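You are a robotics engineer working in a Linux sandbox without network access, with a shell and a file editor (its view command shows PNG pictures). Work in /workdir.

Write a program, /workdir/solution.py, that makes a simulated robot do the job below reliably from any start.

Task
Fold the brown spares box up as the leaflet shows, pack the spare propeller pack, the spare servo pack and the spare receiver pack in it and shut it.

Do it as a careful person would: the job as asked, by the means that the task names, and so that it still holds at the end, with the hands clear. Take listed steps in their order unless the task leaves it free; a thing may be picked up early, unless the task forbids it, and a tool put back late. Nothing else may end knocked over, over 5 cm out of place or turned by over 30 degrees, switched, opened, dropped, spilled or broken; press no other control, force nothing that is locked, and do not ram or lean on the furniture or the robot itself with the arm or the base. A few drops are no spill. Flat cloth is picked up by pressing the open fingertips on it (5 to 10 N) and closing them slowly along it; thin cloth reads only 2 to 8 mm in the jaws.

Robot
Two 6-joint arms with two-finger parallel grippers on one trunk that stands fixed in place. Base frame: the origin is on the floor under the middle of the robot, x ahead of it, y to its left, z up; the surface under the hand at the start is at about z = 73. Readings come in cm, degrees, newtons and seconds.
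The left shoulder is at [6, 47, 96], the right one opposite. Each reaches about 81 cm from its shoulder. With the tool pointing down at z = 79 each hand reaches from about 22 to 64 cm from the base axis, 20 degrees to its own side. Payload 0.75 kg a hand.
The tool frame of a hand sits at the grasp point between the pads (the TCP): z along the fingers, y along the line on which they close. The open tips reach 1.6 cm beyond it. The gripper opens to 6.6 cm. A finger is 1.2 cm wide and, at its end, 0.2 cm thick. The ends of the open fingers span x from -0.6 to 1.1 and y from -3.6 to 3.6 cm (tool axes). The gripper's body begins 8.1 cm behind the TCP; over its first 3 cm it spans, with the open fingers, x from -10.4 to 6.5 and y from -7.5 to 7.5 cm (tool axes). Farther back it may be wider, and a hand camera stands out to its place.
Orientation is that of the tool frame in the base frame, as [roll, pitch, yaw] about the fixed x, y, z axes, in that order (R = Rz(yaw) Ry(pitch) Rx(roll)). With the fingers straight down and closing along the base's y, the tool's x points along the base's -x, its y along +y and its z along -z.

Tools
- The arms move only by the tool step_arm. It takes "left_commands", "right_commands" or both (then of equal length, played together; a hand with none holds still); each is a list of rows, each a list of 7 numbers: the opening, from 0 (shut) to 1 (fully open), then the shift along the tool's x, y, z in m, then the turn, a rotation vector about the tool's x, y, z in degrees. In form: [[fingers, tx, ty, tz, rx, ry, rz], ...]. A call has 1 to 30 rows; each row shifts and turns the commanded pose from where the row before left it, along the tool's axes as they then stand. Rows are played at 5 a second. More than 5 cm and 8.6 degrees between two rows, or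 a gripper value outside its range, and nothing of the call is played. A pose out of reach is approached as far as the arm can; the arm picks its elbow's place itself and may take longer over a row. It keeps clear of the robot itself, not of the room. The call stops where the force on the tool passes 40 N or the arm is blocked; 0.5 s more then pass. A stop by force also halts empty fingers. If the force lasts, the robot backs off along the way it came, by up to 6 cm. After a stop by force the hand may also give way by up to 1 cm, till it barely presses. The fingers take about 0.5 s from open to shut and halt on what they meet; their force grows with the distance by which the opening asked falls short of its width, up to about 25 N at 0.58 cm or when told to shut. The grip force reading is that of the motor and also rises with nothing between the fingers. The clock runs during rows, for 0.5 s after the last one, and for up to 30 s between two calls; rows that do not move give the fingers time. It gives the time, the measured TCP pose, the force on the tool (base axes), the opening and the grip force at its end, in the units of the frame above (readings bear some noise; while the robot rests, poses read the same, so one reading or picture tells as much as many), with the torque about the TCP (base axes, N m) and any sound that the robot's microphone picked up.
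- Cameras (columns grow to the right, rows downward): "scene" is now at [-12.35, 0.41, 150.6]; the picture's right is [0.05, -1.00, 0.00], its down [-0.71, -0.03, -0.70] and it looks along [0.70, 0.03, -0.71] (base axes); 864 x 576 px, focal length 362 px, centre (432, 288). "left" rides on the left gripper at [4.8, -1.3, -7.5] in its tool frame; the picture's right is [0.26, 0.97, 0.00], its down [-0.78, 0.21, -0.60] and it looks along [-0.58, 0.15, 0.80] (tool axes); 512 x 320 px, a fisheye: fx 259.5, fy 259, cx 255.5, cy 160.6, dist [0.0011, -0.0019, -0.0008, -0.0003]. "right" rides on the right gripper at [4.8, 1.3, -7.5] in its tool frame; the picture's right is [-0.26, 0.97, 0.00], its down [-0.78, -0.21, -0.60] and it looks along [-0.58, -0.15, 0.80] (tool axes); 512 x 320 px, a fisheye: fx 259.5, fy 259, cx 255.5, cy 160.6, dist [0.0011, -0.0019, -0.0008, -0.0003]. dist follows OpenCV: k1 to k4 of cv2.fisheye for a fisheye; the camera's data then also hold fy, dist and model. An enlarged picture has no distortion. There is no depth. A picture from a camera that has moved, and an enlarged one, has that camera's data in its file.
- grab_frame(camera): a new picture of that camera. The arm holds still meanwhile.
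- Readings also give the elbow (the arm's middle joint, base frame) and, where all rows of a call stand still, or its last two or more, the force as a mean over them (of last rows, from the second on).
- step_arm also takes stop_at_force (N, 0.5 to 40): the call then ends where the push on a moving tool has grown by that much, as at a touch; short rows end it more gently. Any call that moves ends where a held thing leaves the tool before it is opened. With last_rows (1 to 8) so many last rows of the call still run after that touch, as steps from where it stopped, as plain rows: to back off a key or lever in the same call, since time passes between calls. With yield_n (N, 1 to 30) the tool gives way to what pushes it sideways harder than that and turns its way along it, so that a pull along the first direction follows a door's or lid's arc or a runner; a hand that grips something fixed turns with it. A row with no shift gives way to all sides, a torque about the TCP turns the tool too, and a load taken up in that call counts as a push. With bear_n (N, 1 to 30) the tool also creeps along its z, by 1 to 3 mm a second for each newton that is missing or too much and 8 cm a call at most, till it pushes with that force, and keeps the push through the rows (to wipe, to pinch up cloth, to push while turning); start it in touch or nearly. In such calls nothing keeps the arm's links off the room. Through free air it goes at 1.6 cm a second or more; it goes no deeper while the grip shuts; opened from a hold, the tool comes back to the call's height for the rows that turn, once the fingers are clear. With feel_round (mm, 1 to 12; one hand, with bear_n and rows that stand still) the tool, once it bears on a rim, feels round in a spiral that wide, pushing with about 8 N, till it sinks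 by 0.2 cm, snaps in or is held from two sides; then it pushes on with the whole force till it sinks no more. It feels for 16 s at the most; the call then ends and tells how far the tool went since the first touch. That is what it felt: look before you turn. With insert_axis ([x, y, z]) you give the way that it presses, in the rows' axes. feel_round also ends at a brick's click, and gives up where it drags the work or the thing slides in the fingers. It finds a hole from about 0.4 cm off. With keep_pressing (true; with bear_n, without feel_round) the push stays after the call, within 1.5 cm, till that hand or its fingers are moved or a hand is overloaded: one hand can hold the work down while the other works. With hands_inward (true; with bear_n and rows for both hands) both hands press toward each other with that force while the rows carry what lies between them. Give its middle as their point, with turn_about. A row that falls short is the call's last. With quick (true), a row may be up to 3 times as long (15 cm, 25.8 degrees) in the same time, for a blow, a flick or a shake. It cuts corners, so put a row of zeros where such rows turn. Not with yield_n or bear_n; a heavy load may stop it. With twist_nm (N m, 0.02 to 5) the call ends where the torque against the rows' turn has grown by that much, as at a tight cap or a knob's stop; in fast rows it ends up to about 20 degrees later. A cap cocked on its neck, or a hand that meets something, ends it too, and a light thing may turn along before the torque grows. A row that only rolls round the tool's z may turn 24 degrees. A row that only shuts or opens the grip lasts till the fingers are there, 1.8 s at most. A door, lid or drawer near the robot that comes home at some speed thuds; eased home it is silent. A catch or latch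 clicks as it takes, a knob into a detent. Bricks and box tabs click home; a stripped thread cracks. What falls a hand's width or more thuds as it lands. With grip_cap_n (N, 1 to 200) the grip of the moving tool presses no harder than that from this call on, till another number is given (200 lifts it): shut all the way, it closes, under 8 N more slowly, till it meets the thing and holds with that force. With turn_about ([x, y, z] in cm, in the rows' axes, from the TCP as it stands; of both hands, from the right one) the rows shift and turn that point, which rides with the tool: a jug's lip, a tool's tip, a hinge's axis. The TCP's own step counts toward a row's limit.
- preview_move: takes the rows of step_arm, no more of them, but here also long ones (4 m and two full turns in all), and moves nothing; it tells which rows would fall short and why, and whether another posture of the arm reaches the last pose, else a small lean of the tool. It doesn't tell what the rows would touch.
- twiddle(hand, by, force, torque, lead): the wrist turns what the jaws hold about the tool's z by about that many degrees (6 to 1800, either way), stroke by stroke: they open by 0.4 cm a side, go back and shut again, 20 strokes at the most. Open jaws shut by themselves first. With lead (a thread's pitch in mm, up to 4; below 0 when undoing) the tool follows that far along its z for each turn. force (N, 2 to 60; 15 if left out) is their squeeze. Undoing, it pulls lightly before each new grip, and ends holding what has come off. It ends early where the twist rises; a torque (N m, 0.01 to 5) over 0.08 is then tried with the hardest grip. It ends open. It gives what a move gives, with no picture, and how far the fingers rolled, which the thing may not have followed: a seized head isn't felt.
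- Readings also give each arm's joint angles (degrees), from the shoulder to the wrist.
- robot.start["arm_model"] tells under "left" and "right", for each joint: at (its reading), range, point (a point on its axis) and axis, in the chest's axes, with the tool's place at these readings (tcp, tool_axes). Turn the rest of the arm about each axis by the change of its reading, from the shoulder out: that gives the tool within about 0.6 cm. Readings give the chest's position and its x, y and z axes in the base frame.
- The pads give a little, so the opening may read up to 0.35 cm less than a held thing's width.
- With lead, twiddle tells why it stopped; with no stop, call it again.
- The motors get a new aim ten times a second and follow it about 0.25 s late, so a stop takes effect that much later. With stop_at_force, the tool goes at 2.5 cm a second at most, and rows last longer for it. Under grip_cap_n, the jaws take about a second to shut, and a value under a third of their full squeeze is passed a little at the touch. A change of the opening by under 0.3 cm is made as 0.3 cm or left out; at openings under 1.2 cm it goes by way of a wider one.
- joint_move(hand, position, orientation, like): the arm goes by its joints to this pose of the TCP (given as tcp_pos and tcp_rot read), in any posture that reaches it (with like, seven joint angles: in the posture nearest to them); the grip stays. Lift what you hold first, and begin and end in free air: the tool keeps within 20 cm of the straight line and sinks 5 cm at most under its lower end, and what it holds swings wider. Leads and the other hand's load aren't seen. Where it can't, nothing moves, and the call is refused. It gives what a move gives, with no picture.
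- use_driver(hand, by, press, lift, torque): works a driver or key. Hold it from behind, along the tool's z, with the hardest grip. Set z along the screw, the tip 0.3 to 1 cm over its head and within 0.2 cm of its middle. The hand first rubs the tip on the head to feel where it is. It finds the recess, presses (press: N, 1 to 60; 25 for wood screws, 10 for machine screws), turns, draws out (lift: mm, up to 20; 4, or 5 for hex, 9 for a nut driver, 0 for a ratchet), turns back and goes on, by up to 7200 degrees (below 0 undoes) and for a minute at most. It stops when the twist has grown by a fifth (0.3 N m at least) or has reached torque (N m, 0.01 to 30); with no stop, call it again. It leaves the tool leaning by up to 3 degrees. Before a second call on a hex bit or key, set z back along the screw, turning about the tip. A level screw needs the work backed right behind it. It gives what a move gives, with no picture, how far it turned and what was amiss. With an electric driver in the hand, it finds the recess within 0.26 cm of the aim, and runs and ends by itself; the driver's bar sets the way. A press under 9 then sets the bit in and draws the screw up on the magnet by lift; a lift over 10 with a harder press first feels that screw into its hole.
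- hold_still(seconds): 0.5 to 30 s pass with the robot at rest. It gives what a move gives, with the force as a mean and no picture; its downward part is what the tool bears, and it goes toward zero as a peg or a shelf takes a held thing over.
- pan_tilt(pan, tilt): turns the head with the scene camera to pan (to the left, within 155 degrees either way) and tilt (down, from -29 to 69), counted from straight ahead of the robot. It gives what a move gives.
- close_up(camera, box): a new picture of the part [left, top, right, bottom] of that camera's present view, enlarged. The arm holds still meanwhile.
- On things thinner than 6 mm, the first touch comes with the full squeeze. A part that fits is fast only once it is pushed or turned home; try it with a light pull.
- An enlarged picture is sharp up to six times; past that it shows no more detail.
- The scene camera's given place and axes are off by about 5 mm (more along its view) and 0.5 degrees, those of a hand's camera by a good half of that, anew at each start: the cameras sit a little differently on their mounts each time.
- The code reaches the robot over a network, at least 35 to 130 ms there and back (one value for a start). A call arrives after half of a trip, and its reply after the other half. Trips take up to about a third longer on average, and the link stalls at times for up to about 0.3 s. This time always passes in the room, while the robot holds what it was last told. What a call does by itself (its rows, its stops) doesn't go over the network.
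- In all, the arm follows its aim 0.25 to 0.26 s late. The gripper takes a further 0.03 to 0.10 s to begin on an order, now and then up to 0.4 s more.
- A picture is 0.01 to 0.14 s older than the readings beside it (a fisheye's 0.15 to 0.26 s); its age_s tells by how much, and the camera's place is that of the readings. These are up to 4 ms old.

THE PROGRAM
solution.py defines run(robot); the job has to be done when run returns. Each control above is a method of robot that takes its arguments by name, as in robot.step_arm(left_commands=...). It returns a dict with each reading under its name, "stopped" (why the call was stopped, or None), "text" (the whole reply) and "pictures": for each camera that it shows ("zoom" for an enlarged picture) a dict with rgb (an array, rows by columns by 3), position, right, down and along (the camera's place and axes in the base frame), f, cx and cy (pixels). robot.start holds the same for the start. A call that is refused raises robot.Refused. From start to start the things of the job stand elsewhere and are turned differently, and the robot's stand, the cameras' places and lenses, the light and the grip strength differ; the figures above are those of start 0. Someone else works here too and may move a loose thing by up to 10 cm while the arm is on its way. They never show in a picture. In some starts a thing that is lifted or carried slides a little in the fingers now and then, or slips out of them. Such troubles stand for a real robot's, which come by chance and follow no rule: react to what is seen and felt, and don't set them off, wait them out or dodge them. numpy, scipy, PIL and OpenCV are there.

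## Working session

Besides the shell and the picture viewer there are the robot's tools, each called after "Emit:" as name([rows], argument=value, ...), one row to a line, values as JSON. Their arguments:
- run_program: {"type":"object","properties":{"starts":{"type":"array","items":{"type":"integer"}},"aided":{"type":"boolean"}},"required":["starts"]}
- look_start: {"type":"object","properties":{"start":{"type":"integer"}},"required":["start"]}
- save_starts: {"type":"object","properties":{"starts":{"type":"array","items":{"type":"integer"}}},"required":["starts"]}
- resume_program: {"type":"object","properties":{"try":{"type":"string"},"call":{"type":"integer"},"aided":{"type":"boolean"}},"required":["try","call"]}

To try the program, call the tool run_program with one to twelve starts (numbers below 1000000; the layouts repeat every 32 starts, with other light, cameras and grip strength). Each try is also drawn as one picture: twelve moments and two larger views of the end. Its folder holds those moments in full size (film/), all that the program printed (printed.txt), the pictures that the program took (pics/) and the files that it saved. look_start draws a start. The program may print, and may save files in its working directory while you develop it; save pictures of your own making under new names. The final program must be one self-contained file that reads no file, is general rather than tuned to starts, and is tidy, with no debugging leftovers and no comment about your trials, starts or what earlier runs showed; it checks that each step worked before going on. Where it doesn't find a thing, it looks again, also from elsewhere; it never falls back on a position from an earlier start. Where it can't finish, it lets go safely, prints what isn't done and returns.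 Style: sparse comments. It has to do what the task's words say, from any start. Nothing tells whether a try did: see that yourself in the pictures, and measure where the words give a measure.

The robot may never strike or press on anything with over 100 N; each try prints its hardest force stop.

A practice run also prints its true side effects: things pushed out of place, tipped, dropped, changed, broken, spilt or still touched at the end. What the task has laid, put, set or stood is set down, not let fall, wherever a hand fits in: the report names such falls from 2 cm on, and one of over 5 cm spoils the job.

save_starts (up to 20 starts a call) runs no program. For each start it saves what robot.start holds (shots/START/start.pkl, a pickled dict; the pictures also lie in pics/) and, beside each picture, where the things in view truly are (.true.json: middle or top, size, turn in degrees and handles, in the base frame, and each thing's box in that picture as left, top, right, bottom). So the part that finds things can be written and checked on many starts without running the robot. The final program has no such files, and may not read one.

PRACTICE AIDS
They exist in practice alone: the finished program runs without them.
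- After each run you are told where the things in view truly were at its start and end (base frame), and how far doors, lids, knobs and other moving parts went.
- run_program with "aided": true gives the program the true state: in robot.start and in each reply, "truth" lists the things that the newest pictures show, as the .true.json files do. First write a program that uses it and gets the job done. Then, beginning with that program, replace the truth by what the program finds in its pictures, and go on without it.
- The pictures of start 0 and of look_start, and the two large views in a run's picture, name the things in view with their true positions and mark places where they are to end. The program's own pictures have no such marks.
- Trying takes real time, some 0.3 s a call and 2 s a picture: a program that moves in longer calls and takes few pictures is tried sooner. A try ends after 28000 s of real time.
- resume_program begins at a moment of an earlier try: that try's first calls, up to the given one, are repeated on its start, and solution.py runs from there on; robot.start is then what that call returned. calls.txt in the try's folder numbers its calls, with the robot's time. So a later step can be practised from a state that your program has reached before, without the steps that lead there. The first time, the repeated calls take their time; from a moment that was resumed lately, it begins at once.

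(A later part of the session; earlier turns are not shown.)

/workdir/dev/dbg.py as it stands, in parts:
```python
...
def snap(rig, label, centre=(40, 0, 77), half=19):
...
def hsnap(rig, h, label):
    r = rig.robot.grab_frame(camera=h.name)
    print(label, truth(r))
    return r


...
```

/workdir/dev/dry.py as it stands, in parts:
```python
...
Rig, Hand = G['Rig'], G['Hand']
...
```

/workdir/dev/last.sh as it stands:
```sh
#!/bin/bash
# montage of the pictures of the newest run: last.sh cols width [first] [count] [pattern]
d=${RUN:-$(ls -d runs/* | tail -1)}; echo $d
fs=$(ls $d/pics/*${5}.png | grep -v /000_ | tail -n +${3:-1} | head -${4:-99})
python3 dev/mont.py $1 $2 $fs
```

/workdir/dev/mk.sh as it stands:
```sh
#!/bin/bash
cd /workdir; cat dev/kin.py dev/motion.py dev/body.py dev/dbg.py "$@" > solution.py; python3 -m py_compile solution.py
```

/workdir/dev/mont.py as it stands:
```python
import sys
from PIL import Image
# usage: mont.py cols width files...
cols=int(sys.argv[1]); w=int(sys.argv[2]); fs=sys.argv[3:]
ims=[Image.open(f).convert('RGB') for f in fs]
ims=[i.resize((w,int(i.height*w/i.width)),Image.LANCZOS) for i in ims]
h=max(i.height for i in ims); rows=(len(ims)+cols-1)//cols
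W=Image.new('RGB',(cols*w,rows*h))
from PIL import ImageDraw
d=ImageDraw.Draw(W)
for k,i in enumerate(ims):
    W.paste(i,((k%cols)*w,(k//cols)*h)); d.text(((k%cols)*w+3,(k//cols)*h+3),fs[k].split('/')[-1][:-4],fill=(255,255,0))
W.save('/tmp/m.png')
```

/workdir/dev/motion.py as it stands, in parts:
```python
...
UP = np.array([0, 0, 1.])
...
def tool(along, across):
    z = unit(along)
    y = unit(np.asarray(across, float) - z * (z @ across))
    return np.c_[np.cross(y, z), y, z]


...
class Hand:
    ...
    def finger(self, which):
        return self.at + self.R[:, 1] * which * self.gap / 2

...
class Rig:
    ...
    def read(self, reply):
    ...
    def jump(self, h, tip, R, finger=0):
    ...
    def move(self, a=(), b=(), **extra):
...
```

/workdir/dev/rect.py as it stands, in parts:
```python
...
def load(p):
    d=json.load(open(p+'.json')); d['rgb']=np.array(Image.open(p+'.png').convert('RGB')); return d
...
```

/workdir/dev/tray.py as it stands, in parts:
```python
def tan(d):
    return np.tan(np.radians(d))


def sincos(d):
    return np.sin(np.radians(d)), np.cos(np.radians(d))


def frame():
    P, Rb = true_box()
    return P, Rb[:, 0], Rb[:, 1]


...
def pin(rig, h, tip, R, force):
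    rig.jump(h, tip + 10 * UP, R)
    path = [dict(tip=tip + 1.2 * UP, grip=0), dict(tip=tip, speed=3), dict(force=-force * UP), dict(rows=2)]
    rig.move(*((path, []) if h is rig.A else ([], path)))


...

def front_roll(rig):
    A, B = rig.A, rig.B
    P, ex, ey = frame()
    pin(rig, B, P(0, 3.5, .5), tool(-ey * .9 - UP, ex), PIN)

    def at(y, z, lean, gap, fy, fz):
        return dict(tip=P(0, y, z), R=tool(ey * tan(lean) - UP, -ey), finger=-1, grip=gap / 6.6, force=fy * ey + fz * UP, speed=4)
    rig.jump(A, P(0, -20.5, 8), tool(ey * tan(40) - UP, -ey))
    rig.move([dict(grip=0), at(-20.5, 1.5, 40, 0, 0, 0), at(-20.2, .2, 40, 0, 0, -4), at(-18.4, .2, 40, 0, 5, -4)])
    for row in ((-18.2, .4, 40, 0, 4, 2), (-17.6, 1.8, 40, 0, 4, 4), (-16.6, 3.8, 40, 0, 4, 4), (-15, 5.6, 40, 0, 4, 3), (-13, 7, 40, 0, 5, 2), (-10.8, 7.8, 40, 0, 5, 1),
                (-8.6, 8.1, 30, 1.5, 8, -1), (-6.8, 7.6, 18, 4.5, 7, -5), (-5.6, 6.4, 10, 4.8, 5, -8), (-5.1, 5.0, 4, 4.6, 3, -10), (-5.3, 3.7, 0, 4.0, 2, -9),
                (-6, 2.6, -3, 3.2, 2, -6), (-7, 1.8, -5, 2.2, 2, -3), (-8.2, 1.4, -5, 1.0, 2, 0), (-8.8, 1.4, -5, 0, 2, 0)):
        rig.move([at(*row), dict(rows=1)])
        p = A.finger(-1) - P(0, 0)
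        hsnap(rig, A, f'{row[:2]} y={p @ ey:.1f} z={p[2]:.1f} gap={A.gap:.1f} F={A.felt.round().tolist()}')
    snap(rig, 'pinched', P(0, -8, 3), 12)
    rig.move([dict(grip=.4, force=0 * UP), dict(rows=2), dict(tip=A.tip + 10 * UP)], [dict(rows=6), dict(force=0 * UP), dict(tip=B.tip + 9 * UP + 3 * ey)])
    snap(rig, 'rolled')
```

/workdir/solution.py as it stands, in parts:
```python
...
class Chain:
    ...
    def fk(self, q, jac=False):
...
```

```bash
cd /workdir && cat runs/026_start1/calls.txt | tail -8 | cut -c1-400; ls runs/026_start1 runs/026_start1/film; python3 - <<'E'
import pickle,numpy as np
L=pickle.load(open('runs/026_start1/log.pkl','rb'))
for l in L:
    print({k:(np.round(v['read'][0],1).tolist(),np.round(v['aim'],1).tolist(),v['felt'].tolist()) for k,v in l.items()})
E
```

```text
114 172.0 s step_arm
115 172.1 s close_up
116 172.4 s grab_frame
117 172.5 s close_up
118 173.3 s joint_move
119 177.3 s step_arm
120 178.7 s joint_move
121 183.1 s step_arm
runs/026_start1:
calls.txt
film
film.png
log.pkl
pics
printed.txt
solution.py

runs/026_start1/film:
00_102s.png
01_108s.png
02_115s.png
03_121s.png
04_127s.png
05_136s.png
06_152s.png
07_162s.png
08_172s.png
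09_172s.png
10_183s.png
11_183s.png
{'left': ([39.4, 24.2, 84.5], [39.2, 23.6, 83.0], [-1.0, -0.3, -3.7]), 'right': ([39.8, 1.9, 84.4], [39.8, 3.1, 83.5], [-1.1, -2.3, -2.1])}
{'left': ([39.5, 24.2, 84.6], [39.2, 23.6, 83.0], [0.03, -0.41, -2.75]), 'right': ([40.0, 2.2, 75.1], [39.8, 3.1, 73.5], [-4.34, -4.99, 28.89])}
{'left': ([39.8, 27.9, 82.7], [39.3, 27.1, 81.0], [1.7, -0.2, 2.4]), 'right': ([40.1, 2.2, 75.1], [39.8, 3.1, 73.5], [-4.4, -6.0, 29.5])}
{'left': ([39.9, 27.2, 74.8], [39.4, 25.0, 73.2], [0.6, 0.0, 1.1]), 'right': ([40.1, 2.1, 75.2], [39.8, 3.1, 73.5], [-3.1, -5.6, 11.2])}
```

View /workdir/runs/026_start1/film.png

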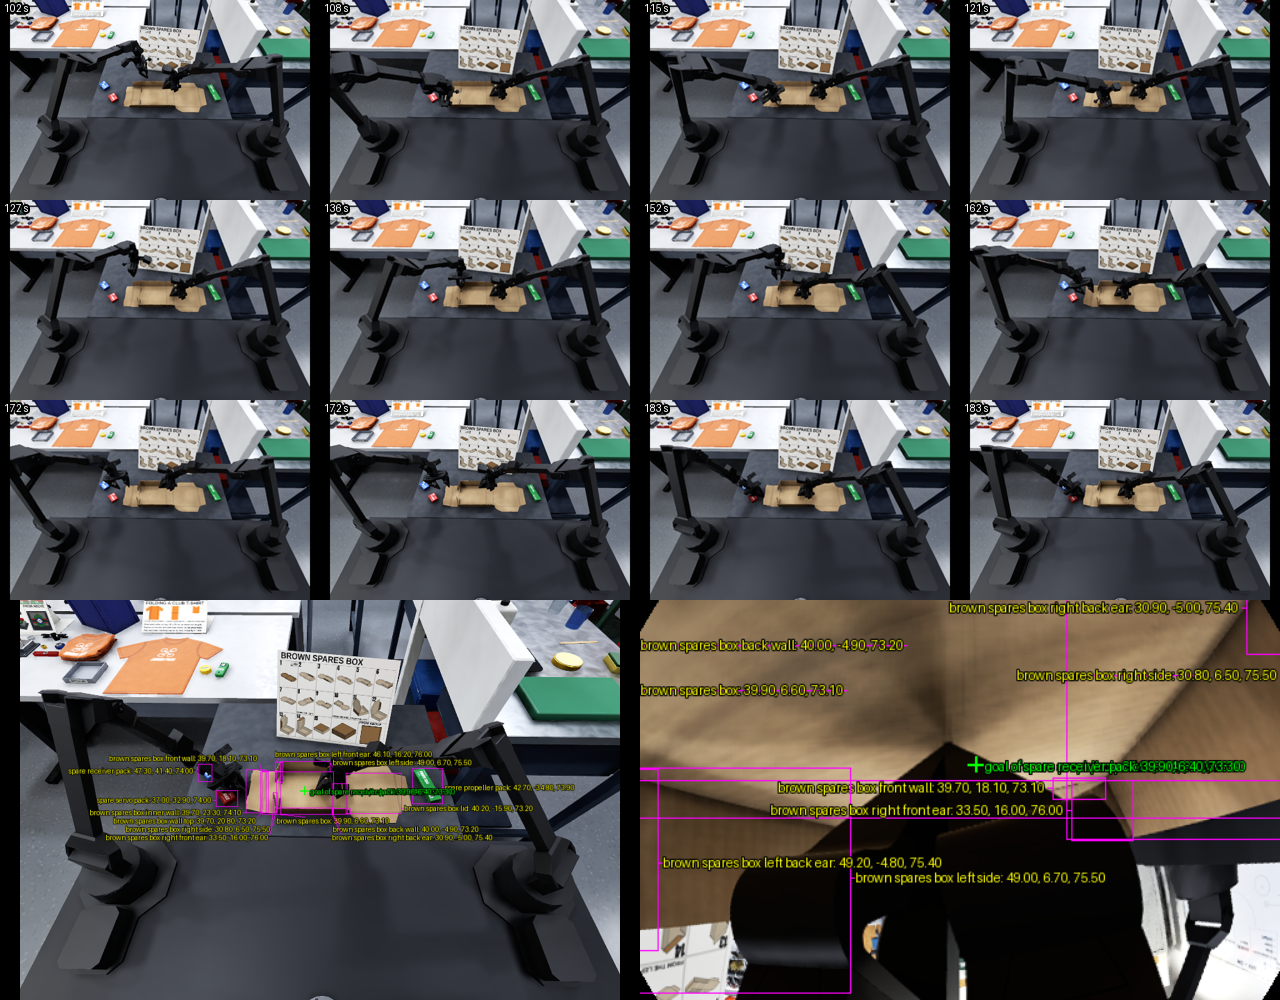

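```bash
cd /workdir && python3 dev/dry.py 39.7,6.6,-179 'front_roll(rig)' | head -8; python3 - <<'E'
import pickle,numpy as np
L=pickle.load(open('runs/026_start1/log.pkl','rb'))
for l in L:
    print({k:(np.round(np.degrees(v['q']),0).tolist(),v['moment']) for k,v in l.items()})
E
python3 - <<'E'
from PIL import Image
im=Image.open('/workdir/runs/026_start1/film/11_183s.png'); print(im.size)
W,H=im.size
im.crop((int(W*.22),int(H*.3),int(W*.62),int(H*.62))).resize((1200,640),Image.LANCZOS).save('/tmp/m.png')
E
```

```text
j B q1<40 q3 50>50 q4 37..37 q5 -80..-80 | d 19.3 plat 18.0 low 12.4 far 44
m B q1<52 q3 53>64 q4 31..36 q5 -96..-83 | d 19.9 plat 15.7 low 2.4 far 46
j A q1<21 q3 -61>-61 q4 46..46 q5 37..37 | d 21.3 plat 18.9 low 10.0 far 47
m A q1<35 q3 -61>-75 q4 40..46 q5 37..54 | d 21.3 plat 18.9 low 2.2 far 49
m A q1<35 q3 -75>-75 q4 40..40 q5 52..52 | d 21.1 plat 18.9 low 2.3 far 49
m A q1<34 q3 -74>-73 q4 40..40 q5 48..50 | d 20.3 plat 18.9 low 3.1 far 49
m A q1<31 q3 -72>-71 q4 40..41 q5 43..46 | d 19.2 plat 18.9 low 4.5 far 49
m A q1<29 q3 -70>-68 q4 41..41 q5 37..41 | d 17.6 plat 18.9 low 6.2 far 48
{'left': ([-25.0, 17.0, 115.0, -30.0, 42.0, -4.0], [-0.01, -0.09, -0.02]), 'right': ([47.0, 40.0, 81.0, 50.0, 37.0, -80.0], [0.0, -0.04, -0.01])}
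{'left': ([-25.0, 17.0, 115.0, -30.0, 42.0, -4.0], [-0.04, -0.05, -0.03]), 'right': ([47.0, 52.0, 81.0, 64.0, 31.0, -96.0], [0.17, 0.05, -0.01])}
{'left': ([-10.0, 21.0, 123.0, -61.0, 46.0, 37.0], [-0.01, 0.08, 0.01]), 'right': ([47.0, 52.0, 81.0, 64.0, 31.0, -96.0], [0.08, 0.04, -0.05])}
{'left': ([-14.0, 35.0, 121.0, -75.0, 40.0, 52.0], [-0.06, 0.07, 0.01]), 'right': ([47.0, 52.0, 81.0, 64.0, 31.0, -96.0], [0.02, 0.0, -0.04])}
(640, 400)
```

View /tmp/m.png

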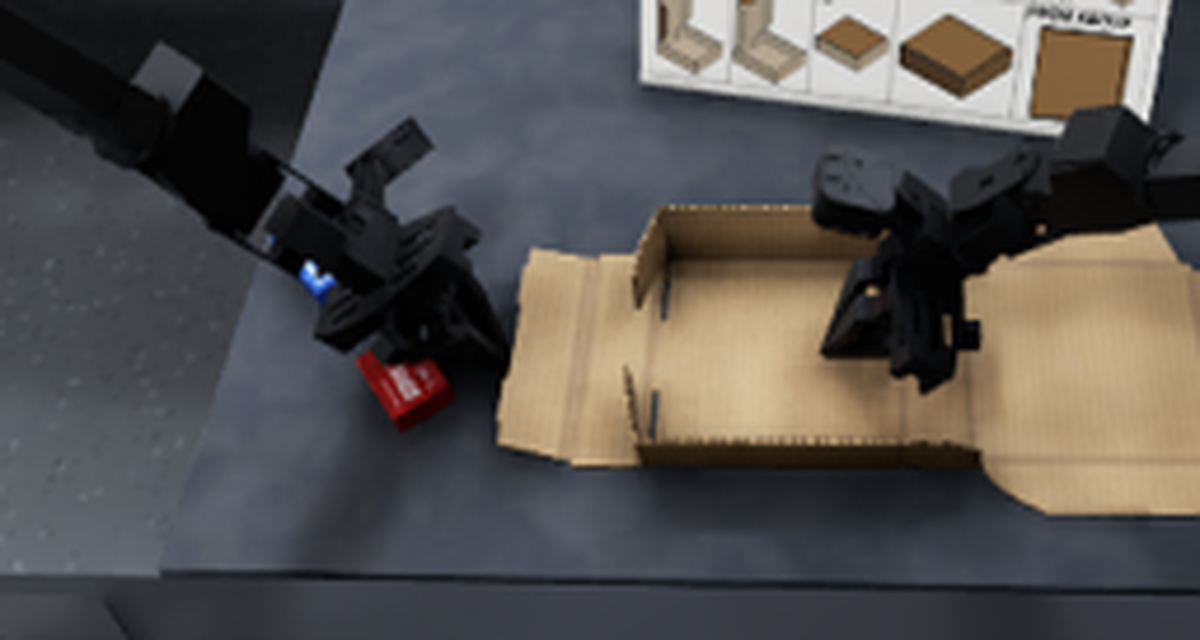

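```bash
cd /workdir && python3 - <<'E'
s=open('dev/tray.py').read()
i=s.index('def front_roll')
s=s[:i]+'''def front_raise(rig):
    A, B = rig.A, rig.B
    P, ex, ey = frame()
    pin(rig, B, P(0, 5, .5), tool(-ey * .9 - UP, ex), 20)

    def at(y, z, lean, gap, fy=0, fz=0, speed=4):
        return dict(tip=P(0, y, z), R=tool(ey * tan(lean) - UP, -ey), finger=1, grip=gap / 6.6, force=fy * ey + fz * UP, speed=speed)

    def held(a, phi, push):
        (sa, ca), (sp, cp) = sincos(a), sincos(phi)
        return at(-9.15 - 4.7 * ca - 2.8 * cp, .15 + 4.7 * sa + 2.8 * sp, 90 - phi, 0, push * sa, push * ca, 6)

    def state(label):
        p = A.finger(1) - P(0, 0)
        hsnap(rig, A, f'{label} y={p @ ey:.1f} z={p[2]:.1f} gap={A.gap:.1f} F={A.felt.round().tolist()}')
    rig.jump(A, P(0, -20.5, 8), at(0, 0, 35, 6.6)['R'], 1)
    rig.move([dict(grip=1), at(-20.3, 1.5, 35, 6.6, speed=8), at(-20.3, .2, 35, 6.6, 0, -4, 3), at(-17.8, .2, 35, 6.6, 3, -3, 3), dict(rows=1)])
    state('under')
    rig.move([at(-17.2, 1, 35, 5, 4, 3), at(-16.4, 1.9, 35, 3.5, 4, 3), at(-15.9, 2.4, 35, 2, 4, 3), dict(rows=1)])
    state('up')
    rig.move([at(-15.9, 2.6, 35, 0, 3, 3), dict(rows=3)])
    state('grip')
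    for rows in (((15, 55, 5), (30, 60, 6), (45, 70, 6)), ((60, 82, 6), (75, 96, 6), (92, 115, 8))):
        rig.move([held(*r) for r in rows] + [dict(rows=2)])
        state(rows[-1])
    rig.move([dict(rows=8), held(75, 96, 3), held(60, 80, 0), held(45, 62, 0), dict(grip=.5), dict(rows=2)])
    rig.move([dict(tip=A.tip - 4 * A.R[:, 2])])
    state('free')


def front_roll(rig):
    A, B = rig.A, rig.B
    P, ex, ey = frame()

    def at(y, z, lean, gap, fy=0, fz=0, speed=4):
        return dict(tip=P(0, y, z), R=tool(ey * tan(lean) - UP, -ey), finger=1, grip=gap / 6.6, force=fy * ey + fz * UP, speed=speed)
    rig.move([at(-22, 9, 40, 3.6, speed=10), at(-22, 3, 42, 3.6, speed=10), at(-18, 2.2, 45, 3.6, speed=8)])
    for row in ((-15, 2.9, 45, 3.6, 3, 2), (-12, 3.7, 45, 3.6, 5, 1), (-9.6, 3.7, 45, 3.8, 9, -1), (-9.4, 3.7, 30, 4, 9, -4), (-9.4, 3.6, 15, 4, 8, -6), (-9.4, 3.2, 0, 3.8, 6, -8),
                (-9.4, 2.4, 0, 3.2, 5, -7), (-9.4, 1.8, 0, 2.3, 4, -4), (-9.4, 1.4, 0, 1.2, 3, -2), (-9.3, 1.4, 0, 0, 2, 0)):
        rig.move([at(*row), dict(rows=1)])
        p = A.finger(1) - P(0, 0)
        hsnap(rig, A, f'{row[:3]} y={p @ ey:.1f} z={p[2]:.1f} gap={A.gap:.1f} F={A.felt.round().tolist()}')
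    snap(rig, 'pinched', P(0, -8, 3), 12)
    rig.move([dict(grip=.4, force=0 * UP), dict(rows=2), dict(tip=A.tip + 10 * UP)], [dict(rows=6), dict(force=0 * UP), dict(tip=B.tip + 9 * UP + 3 * ey)])
    snap(rig, 'rolled')
'''
open('dev/tray.py','w').write(s)
E
cat > dev/r.py <<'E'

def run(robot):
    rig = Rig(robot)
    snap(rig, 'start')
    front_raise(rig)
    front_roll(rig)
E
dev/mk.sh dev/tray.py dev/r.py; python3 dev/dry.py 39.7,6.6,-179 'front_raise(rig);front_roll(rig)'
```

```text
j B q1<38 q3 52>52 q4 37..37 q5 -83..-83 | d 20.8 plat 18.1 low 12.4 far 44
m B q1<50 q3 55>67 q4 31..36 q5 -100..-86 | d 21.3 plat 16.1 low 2.4 far 46
j A q1<18 q3 -52>-52 q4 43..43 q5 22..22 | d 19.5 plat 18.9 low 12.9 far 47
m A q1<31 q3 -52>-67 q4 35..43 q5 22..39 | d 17.1 plat 18.9 low 5.1 far 49
m A q1<31 q3 -66>-65 q4 35..36 q5 33..35 | d 18.1 plat 19.0 low 5.2 far 49
m A q1<30 q3 -65>-65 q4 36..36 q5 34..35 | d 18.6 plat 19.0 low 5.6 far 48
m A q1<29 q3 -64>-29 q4 35..37 q5 -9..34 | d 13.5 plat 19.0 low 6.1 far 48
m A q1<48 q3 -18>15 q4 41..87 q5 -55..-22 | d 0.8 plat 17.9 low 12.3 far 48
m A q1<48 q3 15>-46 q4 36..87 q5 -55..9 | d 0.8 plat 17.9 low 10.3 far 48
m A q1<21 q3 -43>-41 q4 38..41 q5 6..8 | d 16.6 plat 19.0 low 12.0 far 47
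m A q1<32 q3 -48>-77 q4 42..48 q5 16..51 | d 20.3 plat 18.9 low 4.5 far 49
m A q1<31 q3 -77>-78 q4 43..44 q5 47..50 | d 17.6 plat 18.9 low 4.6 far 49
m A q1<31 q3 -79>-79 q4 41..42 q5 43..46 | d 15.0 plat 19.0 low 5.4 far 48
m A q1<32 q3 -79>-79 q4 40..41 q5 40..42 | d 12.7 plat 19.0 low 6.0 far 48
m A q1<31 q3 -71>-49 q4 33..36 q5 6..30 | d 9.7 plat 19.1 low 6.9 far 48
m A q1<33 q3 -37>-18 q4 34..40 q5 -27..-6 | d 6.8 plat 19.1 low 9.4 far 48
m A q1<38 q3 -11>0 q4 43..53 q5 -45..-34 | d 4.2 plat 19.2 low 11.2 far 48
m A q1<39 q3 0>0 q4 52..52 q5 -45..-45 | d 4.4 plat 18.9 low 10.4 far 48
m A q1<39 q3 0>0 q4 50..51 q5 -45..-45 | d 5.0 plat 18.8 low 9.8 far 48
m A q1<39 q3 0>0 q4 49..49 q5 -44..-44 | d 6.0 plat 18.7 low 9.4 far 48
m A q1<39 q3 0>0 q4 49..49 q5 -44..-44 | d 6.5 plat 18.7 low 9.4 far 48
m A q1<39 q3 0>0 q4 49..63 q5 -44..-44 B q1<50 q3 67>57 q4 31..37 q5 -100..-91 | d 5.9 plat 16.1 low 2.4 far 48
```

```bash
cd /workdir && sed -i 's/((60, 82, 6), (75, 96, 6), (92, 115, 8))/((60, 78, 6), (75, 88, 6), (92, 100, 8))/; s/held(75, 96, 3), held(60, 80, 0), held(45, 62, 0)/held(75, 86, 3), held(60, 72, 0), held(45, 58, 0)/' dev/tray.py && dev/mk.sh dev/tray.py dev/r.py; python3 dev/dry.py 39.7,6.6,-179 'front_raise(rig);front_roll(rig)' | sed -n 7,9p
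```

```text
m A q1<29 q3 -64>-29 q4 35..37 q5 -9..34 | d 13.5 plat 19.0 low 6.1 far 48
m A q1<37 q3 -21>7 q4 40..69 q5 -51..-19 | d 3.4 plat 19.1 low 13.0 far 47
m A q1<37 q3 7>-54 q4 36..69 q5 -51..19 | d 3.4 plat 19.0 low 9.4 far 48
```

Emit:
resume_program(try="025_start1", call=115, aided=true)

```text
start 1: the program crashed; ended at 182 s after 6 calls; force stops 1, the hardest at 40 N; side effects: spares box is still touched; picture: runs/027_start1/film.png
truly, at the start (base frame, cm): brown spares box middle [43.8, 7.8, 73.1], turned -174.0 degrees; spare propeller pack middle [42.7, -34.8, 73.9], turned -165.0 degrees; brown spares box inside top [43.8, 7.6, 73.3], turned -174.0 degrees; spare servo pack middle [37.0, 32.9, 74.0], turned 39.0 degrees; spare receiver pack middle [47.3, 41.4, 74.0], turned 45.0 degrees; brown spares box inner wall middle [42.1, 24.6, 73.1], turned to 0.0 degrees (shut 90.0, open 0.0); brown spares box wall top middle [42.4, 22.0, 73.1], turned to -0.0 degrees (shut 90.0, open 0.0); brown spares box front wall middle [42.6, 19.3, 73.1], turned to -0.0 degrees (shut 90.0, open 0.0); brown spares box left front ear middle [53.6, 20.6, 73.1], turned to -0.0 degrees (shut 90.0, open 0.0); brown spares box right front ear middle [31.7, 18.4, 73.1], turned to -0.0 degrees (shut 90.0, open 0.0); brown spares box right back ear middle [34.0, -4.7, 73.1], turned to 0.0 degrees (shut 90.0, open 0.0); brown spares box left side middle [54.8, 8.9, 73.1], turned to 0.0 degrees (shut 90.0, open 0.0); brown spares box right side middle [32.8, 6.7, 73.1], turned to 0.0 degrees (shut 90.0, open 0.0); brown spares box right lid wing middle [36.1, -15.9, 73.1], turned to 0.0 degrees (shut 90.0, open 0.0); brown spares box back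 wall middle [44.9, -3.7, 73.1], turned to -0.0 degrees (shut 90.0, open 0.0); brown spares box lid middle [46.0, -14.6, 73.1], turned to 0.0 degrees (shut 90.0, open 0.0)
truly, at the end (base frame, cm): brown spares box middle [39.8, 6.8, 73.1], turned -179.0 degrees; spare propeller pack middle [42.7, -34.8, 73.9], turned -165.0 degrees; brown spares box inside top [39.8, 6.6, 73.3], turned -179.0 degrees; spare servo pack middle [37.0, 32.9, 74.0], turned 39.0 degrees; spare receiver pack middle [47.3, 41.4, 74.0], turned 45.0 degrees; brown spares box inner wall middle [39.7, 23.5, 73.9], turned to 0.5 degrees (shut 90.0, open 0.0); brown spares box wall top middle [39.7, 21.0, 73.3], turned to 13.7 degrees (shut 90.0, open 0.0); brown spares box back wall middle [39.9, -4.7, 73.2], turned to 0.1 degrees (shut 90.0, open 0.0); brown spares box front wall middle [39.7, 18.3, 73.2], turned to 0.5 degrees (shut 90.0, open 0.0); brown spares box right front ear middle [33.4, 16.2, 76.0], turned to 77.5 degrees (shut 90.0, open 0.0); brown spares box right side middle [30.7, 6.7, 75.5], turned to 78.6 degrees (shut 90.0, open 0.0); brown spares box right back ear middle [30.8, -4.8, 75.4], turned to -1.0 degrees (shut 90.0, open 0.0); brown spares box left front ear middle [46.0, 16.3, 76.0], turned to 76.7 degrees (shut 90.0, open 0.0); brown spares box left side middle [48.9, 6.9, 75.5], turned to 79.6 degrees (shut 90.0, open 0.0); brown spares box left back ear middle [49.0, -4.6, 75.4], turned to -1.0 degrees (shut 90.0, open 0.0); brown spares box lid middle [40.0, -15.7, 73.2], turned to -0.1 degrees (shut 90.0, open 0.0)
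truly, parts that move: brown spares box inner wall turns from 90 (shut) to 0 (open) degrees: 0 at the start, 0 to 0.5 on the way, 0.5 at the end; brown spares box wall top turns from 90 (shut) to 0 (open) degrees: -0 at the start, -0 to 13.7 on the way, 13.7 at the end; brown spares box front wall turns from 90 (shut) to 0 (open) degrees: -0 at the start, -0 to 0.5 on the way, 0.5 at the end; brown spares box left front ear turns from 90 (shut) to 0 (open) degrees: -0 at the start, -0 to 76.7 on the way, 76.7 at the end; brown spares box right front ear turns from 90 (shut) to 0 (open) degrees: -0 at the start, -0 to 77.5 on the way, 77.5 at the end; brown spares box right back ear turns from 90 (shut) to 0 (open) degrees: 0 at the start, -1 to 0 on the way, -1 at the end; brown spares box left side turns from 90 (shut) to 0 (open) degrees: 0 at the start, 0 to 79.6 on the way, 79.6 at the end; brown spares box right side turns from 90 (shut) to 0 (open) degrees: 0 at the start, 0 to 78.6 on the way, 78.6 at the end
start box 39.7,6.6,-179 rs=79 ls=80 rfe=78 lfe=77 top=14
  >> stopped in row 15 (left hand): the force on the tool passed its limit at 40 N (the readings are from after the stop); the commanded pose is now the measured one
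Traceback (most recent call last):
  File "solution.py", line 524, in run
    front_raise(rig)
    ~~~~~~~~~~~^^^^^
  File "solution.py", line 491, in front_raise
    rig.move([dict(grip=1), at(-20.3, 1.5, 35, 6.6, speed=8), at(-20.3, .2, 35, 6.6, 0, -4, 3), at(-17.8, .2, 35, 6.6, 3, -3, 3), dict(rows=1)])
    ~~~~~~~~^^^^^^^^^^^^^^^^^^^^^^^^^^^^^^^^^^^^^^^^^^^^^^^^^^^^^^^^^^^^^^^^^^^^^^^^^^^^^^^^^^^^^^^^^^^^^^^^^^^^^^^^^^^^^^^^^^^^^^^^^^^^^^^^^^^^
  File "solution.py", line 194, in move
    raise Stuck(reply['stopped'] or short[0])
<run_path>.Stuck: stopped in row 15 (left hand): the force on the tool passed its limit at 40 N (the readings are from after the stop); the commanded pose is now the measured one
```

```bash
cd /workdir && python3 - <<'E'
import pickle,numpy as np
G={}; exec(open('solution.py').read(),G)
for run in ('026','027'):
  L=pickle.load(open(f'runs/{run}_start1/log.pkl','rb'))
  for l in L[-2:]:
    v=l['left']; p,R=v['read']; print(run,'tip',np.round(p+R@G['TIP'],2),'aim',np.round(v['aim'],2),'cmdtip',np.round(v['cmd'][0]+v['cmd'][1]@G['TIP'],2),v['felt'],'z',R[:,2].round(2), l['right']['felt'])
  ch=G['Chain']([6,47,96]); p,R,J=ch.fk(v['q'],True); Jt=J[:3]+np.cross(J[3:].T,R@G['TIP']).T
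  C=Jt@np.diag(1/G['STIFF']/100)@Jt.T
  print(np.linalg.inv(C).round(1)); print(np.linalg.eigh(np.linalg.inv(C)))
E
tail -5 runs/027_start1/calls.txt; python3 - <<'E'
from PIL import Image
im=Image.open('/workdir/runs/027_start1/film/11_182s.png')
W,H=im.size
im.crop((int(W*.22),int(H*.3),int(W*.52),int(H*.62))).resize((900,640),Image.LANCZOS).save('/tmp/m.png')
E
```

```text
026 tip [39.61 26.86 81.48] aim [39.34 27.1  81.  ] cmdtip [39.76 26.94 81.73] [ 1.7 -0.2  2.4] z [ 0.02 -0.64 -0.77] [-4.4 -6.  29.5]
026 tip [39.71 26.2  73.6 ] aim [39.38 25.   73.2 ] cmdtip [39.22 23.86 73.49] [0.6 0.  1.1] z [ 0.02 -0.65 -0.76] [-3.1 -5.6 11.2]
[[10.2 -6.5 -9.1]
 [-6.5 10.   8.3]
 [-9.1  8.3 20.1]]
EighResult(eigenvalues=array([ 3.50629847,  5.90681692, 30.83242367]), eigenvectors=array([[ 0.76425882,  0.43457002, -0.47650535],
       [ 0.63687201, -0.62486429,  0.45159569],
       [ 0.10150123,  0.64860891,  0.75432353]]))
027 tip [39.6  24.12 83.41] aim [39.39 24.39 82.89] cmdtip [39.8 24.2 83.7] [ 1.5 -0.5  2.4] z [ 0.02 -0.57 -0.82] [-4.5 -4.3 25.8]
027 tip [39.65 23.77 75.32] aim [39.44 21.69 75.09] cmdtip [39.46 20.82 75.47] [ 3.6 -2.2 -0.5] z [ 0.02 -0.58 -0.82] [-1.6 -3.5  4.9]
[[10.2 -7.1 -9.3]
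 [-7.1 10.7  9. ]
 [-9.3  9.  19.5]]
EighResult(eigenvalues=array([ 3.29047149,  5.63039371, 31.49936611]), eigenvectors=array([[ 0.77364416,  0.41202569, -0.48136217],
       [ 0.62636771, -0.61193658,  0.48290487],
       [ 0.0955939 ,  0.67510626,  0.73150075]]))
117 172.5 s close_up
118 173.3 s joint_move
119 177.1 s step_arm
120 178.3 s joint_move
121 181.7 s step_arm
```

View /tmp/m.png

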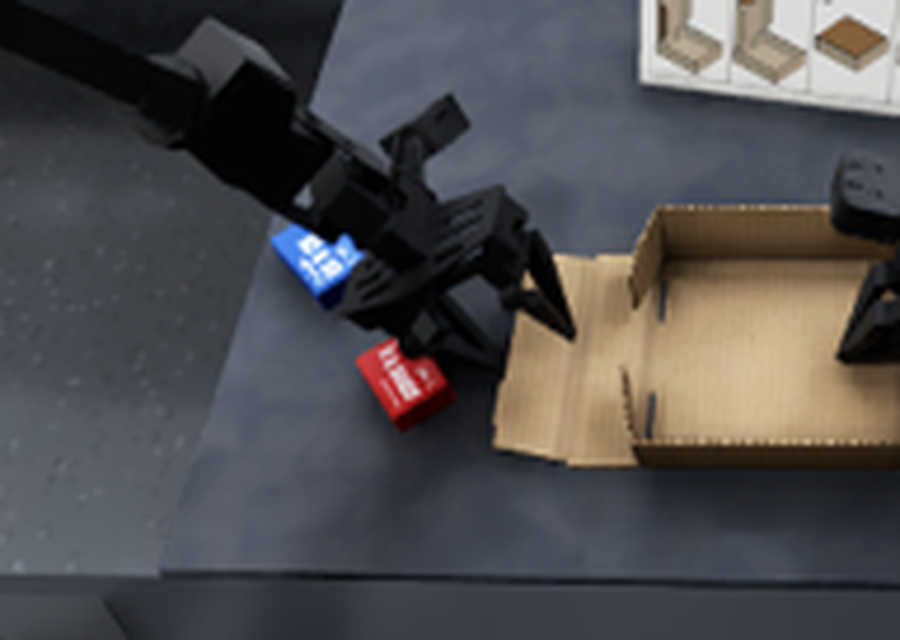

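```bash
cd /workdir && python3 - <<'E'
s=open('dev/tray.py').read()
s=s.replace("""at(-20.3, .2, 35, 6.6, 0, -4, 3), at(-17.8, .2, 35, 6.6, 3, -3, 3), dict(rows=1)])
    state('under')
""","""at(-20.3, .2, 35, 6.6, 0, -3, 3), dict(rows=1)])
    state('down')
    z = A.finger(1)[2] - 73 + .15
    for y in (-20.3, -19.5, -18.7, -18.2, -17.8):
        rig.move([at(y, z, 35, 6.6, 0, 0, 3), dict(rows=1)])
        state(f'under {y}')
""")
s=s.replace("y={p @ ey:.1f} z={p[2]:.1f} gap","y={p @ ey:.2f} z={p[2]:.2f} gap")
open('dev/tray.py','w').write(s)
E
dev/mk.sh dev/tray.py dev/r.py
```

```text
(no output)
```

Emit:
resume_program(try="025_start1", call=115, aided=true)

```text
start 1: the program crashed; ended at 199 s after 26 calls; force stops 1, the hardest at 40 N; side effects: spares box is still touched; picture: runs/028_start1/film.png
truly, at the start (base frame, cm): brown spares box middle [43.8, 7.8, 73.1], turned -174.0 degrees; spare propeller pack middle [42.7, -34.8, 73.9], turned -165.0 degrees; brown spares box inside top [43.8, 7.6, 73.3], turned -174.0 degrees; spare servo pack middle [37.0, 32.9, 74.0], turned 39.0 degrees; spare receiver pack middle [47.3, 41.4, 74.0], turned 45.0 degrees; brown spares box inner wall middle [42.1, 24.6, 73.1], turned to 0.0 degrees (shut 90.0, open 0.0); brown spares box wall top middle [42.4, 22.0, 73.1], turned to -0.0 degrees (shut 90.0, open 0.0); brown spares box front wall middle [42.6, 19.3, 73.1], turned to -0.0 degrees (shut 90.0, open 0.0); brown spares box left front ear middle [53.6, 20.6, 73.1], turned to -0.0 degrees (shut 90.0, open 0.0); brown spares box right front ear middle [31.7, 18.4, 73.1], turned to -0.0 degrees (shut 90.0, open 0.0); brown spares box right back ear middle [34.0, -4.7, 73.1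], turned to 0.0 degrees (shut 90.0, open 0.0); brown spares box left side middle [54.8, 8.9, 73.1], turned to 0.0 degrees (shut 90.0, open 0.0); brown spares box right side middle [32.8, 6.7, 73.1], turned to 0.0 degrees (shut 90.0, open 0.0); brown spares box right lid wing middle [36.1, -15.9, 73.1], turned to 0.0 degrees (shut 90.0, open 0.0); brown spares box back wall middle [44.9, -3.7, 73.1], turned to -0.0 degrees (shut 90.0, open 0.0); brown spares box lid middle [46.0, -14.6, 73.1], turned to 0.0 degrees (shut 90.0, open 0.0)
truly, at the end (base frame, cm): brown spares box middle [40.0, 6.9, 73.1], turned 180.0 degrees; spare propeller pack middle [42.7, -34.8, 73.9], turned -165.0 degrees; brown spares box inside top [40.0, 6.7, 73.3], turned 180.0 degrees; spare servo pack middle [37.0, 32.9, 74.0], turned 39.0 degrees; spare receiver pack middle [47.3, 41.4, 74.0], turned 45.0 degrees; brown spares box inner wall middle [40.0, 20.6, 79.3], turned to 2.3 degrees (shut 90.0, open 0.0); brown spares box wall top middle [40.0, 19.4, 76.9], turned to 12.8 degrees (shut 90.0, open 0.0); brown spares box front wall middle [40.0, 17.7, 74.9], turned to 47.6 degrees (shut 90.0, open 0.0); brown spares box back wall middle [40.0, -4.6, 73.1], turned to 0.0 degrees (shut 90.0, open 0.0); brown spares box right front ear middle [33.5, 16.4, 76.2], turned to 77.5 degrees (shut 90.0, open 0.0); brown spares box left front ear middle [46.6, 16.4, 76.2], turned to 76.6 degrees (shut 90.0, open 0.0); brown spares box right back ear middle [30.7, -4.5, 75.4], turned to -0.9 degrees (shut 90.0, open 0.0); brown spares box right side middle [30.7, 6.9, 75.4], turned to 74.5 degrees (shut 90.0, open 0.0); brown spares box left back ear middle [49.3, -4.6, 75.4], turned to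 -1.0 degrees (shut 90.0, open 0.0); brown spares box left side middle [49.3, 6.9, 75.4], turned to 74.7 degrees (shut 90.0, open 0.0); brown spares box lid middle [40.0, -15.6, 73.1], turned to -0.0 degrees (shut 90.0, open 0.0)
truly, parts that move: brown spares box inner wall turns from 90 (shut) to 0 (open) degrees: 0 at the start, -3.1 to 7.9 on the way, 2.3 at the end; brown spares box wall top turns from 90 (shut) to 0 (open) degrees: -0 at the start, -0 to 28 on the way, 12.8 at the end; brown spares box front wall turns from 90 (shut) to 0 (open) degrees: -0 at the start, -0 to 94.6 on the way, 47.6 at the end; brown spares box left front ear turns from 90 (shut) to 0 (open) degrees: -0 at the start, -0 to 108.6 on the way, 76.6 at the end; brown spares box right front ear turns from 90 (shut) to 0 (open) degrees: -0 at the start, -0 to 109 on the way, 77.5 at the end; brown spares box right back ear turns from 90 (shut) to 0 (open) degrees: 0 at the start, -1 to 0 on the way, -0.9 at the end; brown spares box left side turns from 90 (shut) to 0 (open) degrees: 0 at the start, 0 to 79.6 on the way, 74.7 at the end; brown spares box right side turns from 90 (shut) to 0 (open) degrees: 0 at the start, 0 to 78.6 on the way, 74.5 at the end
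start box 39.7,6.6,-179 rs=79 ls=80 rfe=78 lfe=77 top=14
down y=-20.30 z=0.39 gap=6.6 F=[-6.0, 5.0, 14.0] box 39.8,6.8,-179 rs=79 ls=80 rfe=78 lfe=77 top=14
under -20.3 y=-20.24 z=0.48 gap=6.6 F=[4.0, -2.0, -4.0] box 39.8,6.8,-179 rs=79 ls=80 rfe=78 lfe=77 top=14
under -19.5 y=-19.59 z=0.58 gap=6.6 F=[-4.0, 1.0, 2.0] box 39.8,6.8,-179 rs=79 ls=80 rfe=78 lfe=77 top=14
under -18.7 y=-18.76 z=0.54 gap=6.6 F=[-4.0, 2.0, 2.0] box 39.8,6.8,-179 rs=79 ls=80 rfe=78 lfe=77 top=14
under -18.2 y=-18.40 z=0.52 gap=6.6 F=[-4.0, 4.0, 2.0] box 39.8,6.8,-179 rs=79 ls=80 rfe=78 lfe=77 top=15 iw=2
under -17.8 y=-18.09 z=0.48 gap=6.6 F=[-4.0, 3.0, 1.0] box 39.8,6.8,-179 rs=79 ls=80 rfe=78 lfe=77 top=16 iw=3
up y=-15.64 z=2.55 gap=2.0 F=[3.0, 1.0, -6.0] box 39.8,6.8,-179 rs=79 ls=80 rfe=78 lfe=77 fw=14 top=28 iw=8
grip y=-15.11 z=3.03 gap=0.2 F=[3.0, -3.0, -0.0] box 39.8,6.8,-179 rs=79 ls=80 rfe=78 lfe=77 fw=20 top=28 iw=7
(45, 70, 6) y=-12.93 z=5.96 gap=0.2 F=[1.0, -1.0, -10.0] box 39.8,6.9,-180 t2 rs=78 ls=78 rfe=78 lfe=78 fw=51 top=16 iw=2 bw=2
(92, 100, 8) y=-8.57 z=6.93 gap=0.2 F=[-7.0, 13.0, -4.0] box 40.0,6.9,180 t3 rs=76 ls=76 rfe=109 lfe=108 fw=95 top=9 iw=-3 bw=3
  >> stopped in row 18 (right hand): the force on the tool passed its limit at 40 N (the readings are from after the stop); the commanded pose is now the measured one
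Traceback (most recent call last):
  File "solution.py", line 528, in run
    front_raise(rig)
    ~~~~~~~~~~~^^^^^
  File "solution.py", line 504, in front_raise
    rig.move([dict(rows=8), held(75, 86, 3), held(60, 72, 0), held(45, 58, 0), dict(grip=.5), dict(rows=2)])
    ~~~~~~~~^^^^^^^^^^^^^^^^^^^^^^^^^^^^^^^^^^^^^^^^^^^^^^^^^^^^^^^^^^^^^^^^^^^^^^^^^^^^^^^^^^^^^^^^^^^^^^^^
  File "solution.py", line 194, in move
    raise Stuck(reply['stopped'] or short[0])
<run_path>.Stuck: stopped in row 18 (right hand): the force on the tool passed its limit at 40 N (the readings are from after the stop); the commanded pose is now the measured one
```

```bash
cd /workdir
python3 - <<'E'
s=open('dev/tray.py').read()
s=s.replace("pin(rig, B, P(0, 5, .5), tool(-ey * .9 - UP, ex), 20)","pin(rig, B, P(0, 5, .5), tool(-ey * .9 - UP, ex), 11)")
s=s.replace("""    for y in (-20.3, -19.5, -18.7, -18.2, -17.8):
        rig.move([at(y, z, 35, 6.6, 0, 0, 3), dict(rows=1)])
        state(f'under {y}')
""","""    rig.move([at(y, z, 35, 6.6, 0, 0, 3) for y in (-20.3, -17.8)])
""")
s=s.replace("""    rig.move([dict(rows=8), held(75, 86, 3), held(60, 72, 0), held(45, 58, 0), dict(grip=.5), dict(rows=2)])
    rig.move([dict(tip=A.tip - 4 * A.R[:, 2])])
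""","""    rig.move([dict(rows=8), at(-10.5, 7, 5, 2, 2), at(-13, 6.5, 20, 4), at(-17, 6, 30, 6, speed=6), at(-20, 10, 35, 6, speed=10)])
""")
s=s.replace("at(-22, 9, 40, 3.6, speed=10), at(-22, 3, 42, 3.6, speed=10)","at(-22, 10, 40, 3.6, speed=10), at(-22, 3, 42, 3.6, speed=10)")
s=s.replace("""    rig.move([at(-22, 10""","""    rig.move([], [dict(rows=1)])
    rig.move([at(-22, 10""") if 0 else s
open('dev/tray.py','w').write(s)
E
dev/mk.sh dev/tray.py dev/r.py
```

```text
(no output)
```

Emit:
resume_program(try="025_start1", call=115, aided=true)

```text
start 1: the program crashed; ended at 209 s after 32 calls; force stops 0; side effects: spares box is still touched; spares box front is still touched; spares box inner is still touched; picture: runs/029_start1/film.png
truly, at the start (base frame, cm): brown spares box middle [43.8, 7.8, 73.1], turned -174.0 degrees; spare propeller pack middle [42.7, -34.8, 73.9], turned -165.0 degrees; brown spares box inside top [43.8, 7.6, 73.3], turned -174.0 degrees; spare servo pack middle [37.0, 32.9, 74.0], turned 39.0 degrees; spare receiver pack middle [47.3, 41.4, 74.0], turned 45.0 degrees; brown spares box inner wall middle [42.1, 24.6, 73.1], turned to 0.0 degrees (shut 90.0, open 0.0); brown spares box wall top middle [42.4, 22.0, 73.1], turned to -0.0 degrees (shut 90.0, open 0.0); brown spares box front wall middle [42.6, 19.3, 73.1], turned to -0.0 degrees (shut 90.0, open 0.0); brown spares box left front ear middle [53.6, 20.6, 73.1], turned to -0.0 degrees (shut 90.0, open 0.0); brown spares box right front ear middle [31.7, 18.4, 73.1], turned to -0.0 degrees (shut 90.0, open 0.0); brown spares box right back ear middle [34.0, -4.7, 73.1], turned to 0.0 degrees (shut 90.0, open 0.0); brown spares box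 left side middle [54.8, 8.9, 73.1], turned to 0.0 degrees (shut 90.0, open 0.0); brown spares box right side middle [32.8, 6.7, 73.1], turned to 0.0 degrees (shut 90.0, open 0.0); brown spares box right lid wing middle [36.1, -15.9, 73.1], turned to 0.0 degrees (shut 90.0, open 0.0); brown spares box back wall middle [44.9, -3.7, 73.1], turned to -0.0 degrees (shut 90.0, open 0.0); brown spares box lid middle [46.0, -14.6, 73.1], turned to 0.0 degrees (shut 90.0, open 0.0)
truly, at the end (base frame, cm): brown spares box middle [40.1, 6.8, 73.1], turned 179.0 degrees; spare propeller pack middle [42.7, -34.8, 73.9], turned -165.0 degrees; brown spares box inside top [40.1, 6.6, 73.3], turned 179.0 degrees; spare servo pack middle [37.0, 32.9, 74.0], turned 39.0 degrees; spare receiver pack middle [47.3, 41.4, 74.0], turned 45.0 degrees; brown spares box wall top middle [40.2, 13.6, 77.1], turned to 103.7 degrees (shut 90.0, open 0.0); brown spares box inner wall middle [40.2, 11.8, 75.2], turned to 7.9 degrees (shut 90.0, open 0.0); brown spares box front wall middle [40.2, 14.9, 75.3], turned to 115.9 degrees (shut 90.0, open 0.0); brown spares box back wall middle [40.0, -4.7, 73.2], turned to 0.1 degrees (shut 90.0, open 0.0); brown spares box right front ear middle [30.5, 12.8, 75.3], turned to 171.0 degrees (shut 90.0, open 0.0); brown spares box left front ear middle [49.9, 12.6, 75.3], turned to 171.0 degrees (shut 90.0, open 0.0); brown spares box right side middle [30.0, 6.9, 75.0], turned to 53.1 degrees (shut 90.0, open 0.0); brown spares box right back ear middle [29.9, -4.6, 75.0], turned to -0.9 degrees (shut 90.0, open 0.0); brown spares box left side middle [50.2, 6.7, 75.0], turned to 53.1 degrees (shut 90.0, open 0.0); brown spares box left back ear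 middle [50.1, -4.8, 75.0], turned to -1.0 degrees (shut 90.0, open 0.0); brown spares box lid middle [39.9, -15.7, 73.2], turned to -0.2 degrees (shut 90.0, open 0.0)
truly, parts that move: brown spares box inner wall turns from 90 (shut) to 0 (open) degrees: 0 at the start, -3.7 to 12.1 on the way, 7.9 at the end; brown spares box wall top turns from 90 (shut) to 0 (open) degrees: -0 at the start, -0 to 103.7 on the way, 103.7 at the end; brown spares box front wall turns from 90 (shut) to 0 (open) degrees: -0 at the start, -0 to 116 on the way, 115.9 at the end; brown spares box left front ear turns from 90 (shut) to 0 (open) degrees: -0 at the start, -0 to 171 on the way, 171 at the end; brown spares box right front ear turns from 90 (shut) to 0 (open) degrees: -0 at the start, -0 to 171 on the way, 171 at the end; brown spares box right back ear turns from 90 (shut) to 0 (open) degrees: 0 at the start, -1 to 0 on the way, -0.9 at the end; brown spares box left side turns from 90 (shut) to 0 (open) degrees: 0 at the start, 0 to 79.6 on the way, 53.1 at the end; brown spares box right side turns from 90 (shut) to 0 (open) degrees: 0 at the start, 0 to 78.6 on the way, 53.1 at the end
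start box 39.7,6.6,-179 rs=79 ls=80 rfe=78 lfe=77 top=14
down y=-20.37 z=0.40 gap=6.6 F=[-7.0, 6.0, 13.0] box 39.8,6.8,-179 rs=79 ls=80 rfe=78 lfe=77 top=14
up y=-15.50 z=2.50 gap=2.0 F=[3.0, -0.0, -7.0] box 39.8,6.8,-179 rs=79 ls=80 rfe=78 lfe=77 fw=14 top=28 iw=8
grip y=-15.03 z=3.00 gap=0.2 F=[2.0, -3.0, -0.0] box 39.8,6.8,-179 rs=79 ls=80 rfe=78 lfe=77 fw=21 top=27 iw=7
(45, 70, 6) y=-12.95 z=5.92 gap=0.2 F=[0.0, 1.0, -7.0] box 39.9,6.9,-180 t2 rs=78 ls=78 rfe=78 lfe=78 fw=50 top=18 iw=2 bw=2
(92, 100, 8) y=-8.52 z=7.08 gap=0.2 F=[-6.0, 12.0, -2.0] box 40.1,6.9,180 t4 rs=76 ls=76 rfe=109 lfe=109 fw=95 top=9 iw=-4 bw=4
free y=-19.95 z=10.02 gap=6.0 F=[4.0, -2.0, -1.0] box 40.1,6.8,179 rs=75 ls=75 rfe=78 lfe=77 fw=50 top=16 iw=3
(-15, 2.9, 45) y=-14.58 z=3.17 gap=3.6 F=[-1.0, 2.0, -3.0] box 40.1,6.8,179 rs=74 ls=74 rfe=82 lfe=81 fw=66 top=16 iw=3
(-12, 3.7, 45) y=-11.63 z=3.97 gap=3.5 F=[-3.0, 6.0, -4.0] box 40.1,6.8,179 rs=74 ls=74 rfe=101 lfe=101 fw=93 top=20 iw=3
(-9.6, 3.7, 45) y=-9.02 z=4.12 gap=3.8 F=[-2.0, 8.0, 4.0] box 40.1,6.8,179 rs=72 ls=70 rfe=147 lfe=142 fw=102 top=38 iw=11
(-9.4, 3.7, 30) y=-8.59 z=3.92 gap=3.9 F=[-2.0, 8.0, 2.0] box 40.1,6.8,179 rs=66 ls=66 rfe=150 lfe=150 fw=106 top=53 iw=12
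(-9.4, 3.6, 15) y=-8.23 z=3.79 gap=3.9 F=[-4.0, 7.0, 7.0] box 40.1,6.8,179 rs=62 ls=62 rfe=159 lfe=159 fw=110 top=66 iw=12
(-9.4, 3.2, 0) y=-8.12 z=3.03 gap=3.9 F=[-7.0, 5.0, 8.0] box 40.1,6.8,179 rs=56 ls=56 rfe=168 lfe=168 fw=114 top=87 iw=11
  >> stopped in row 3 (left hand): the held thing left the tool; the commanded pose is now the measured one
Traceback (most recent call last):
  File "solution.py", line 526, in run
    front_roll(rig)
    ~~~~~~~~~~^^^^^
  File "solution.py", line 515, in front_roll
    rig.move([at(*row), dict(rows=1)])
    ~~~~~~~~^^^^^^^^^^^^^^^^^^^^^^^^^^
  File "solution.py", line 194, in move
    raise Stuck(reply['stopped'] or short[0])
<run_path>.Stuck: stopped in row 3 (left hand): the held thing left the tool; the commanded pose is now the measured one
```

```bash
cd /workdir && dev/last.sh 3 512 4 9 left
```

```text
runs/029_start1
```

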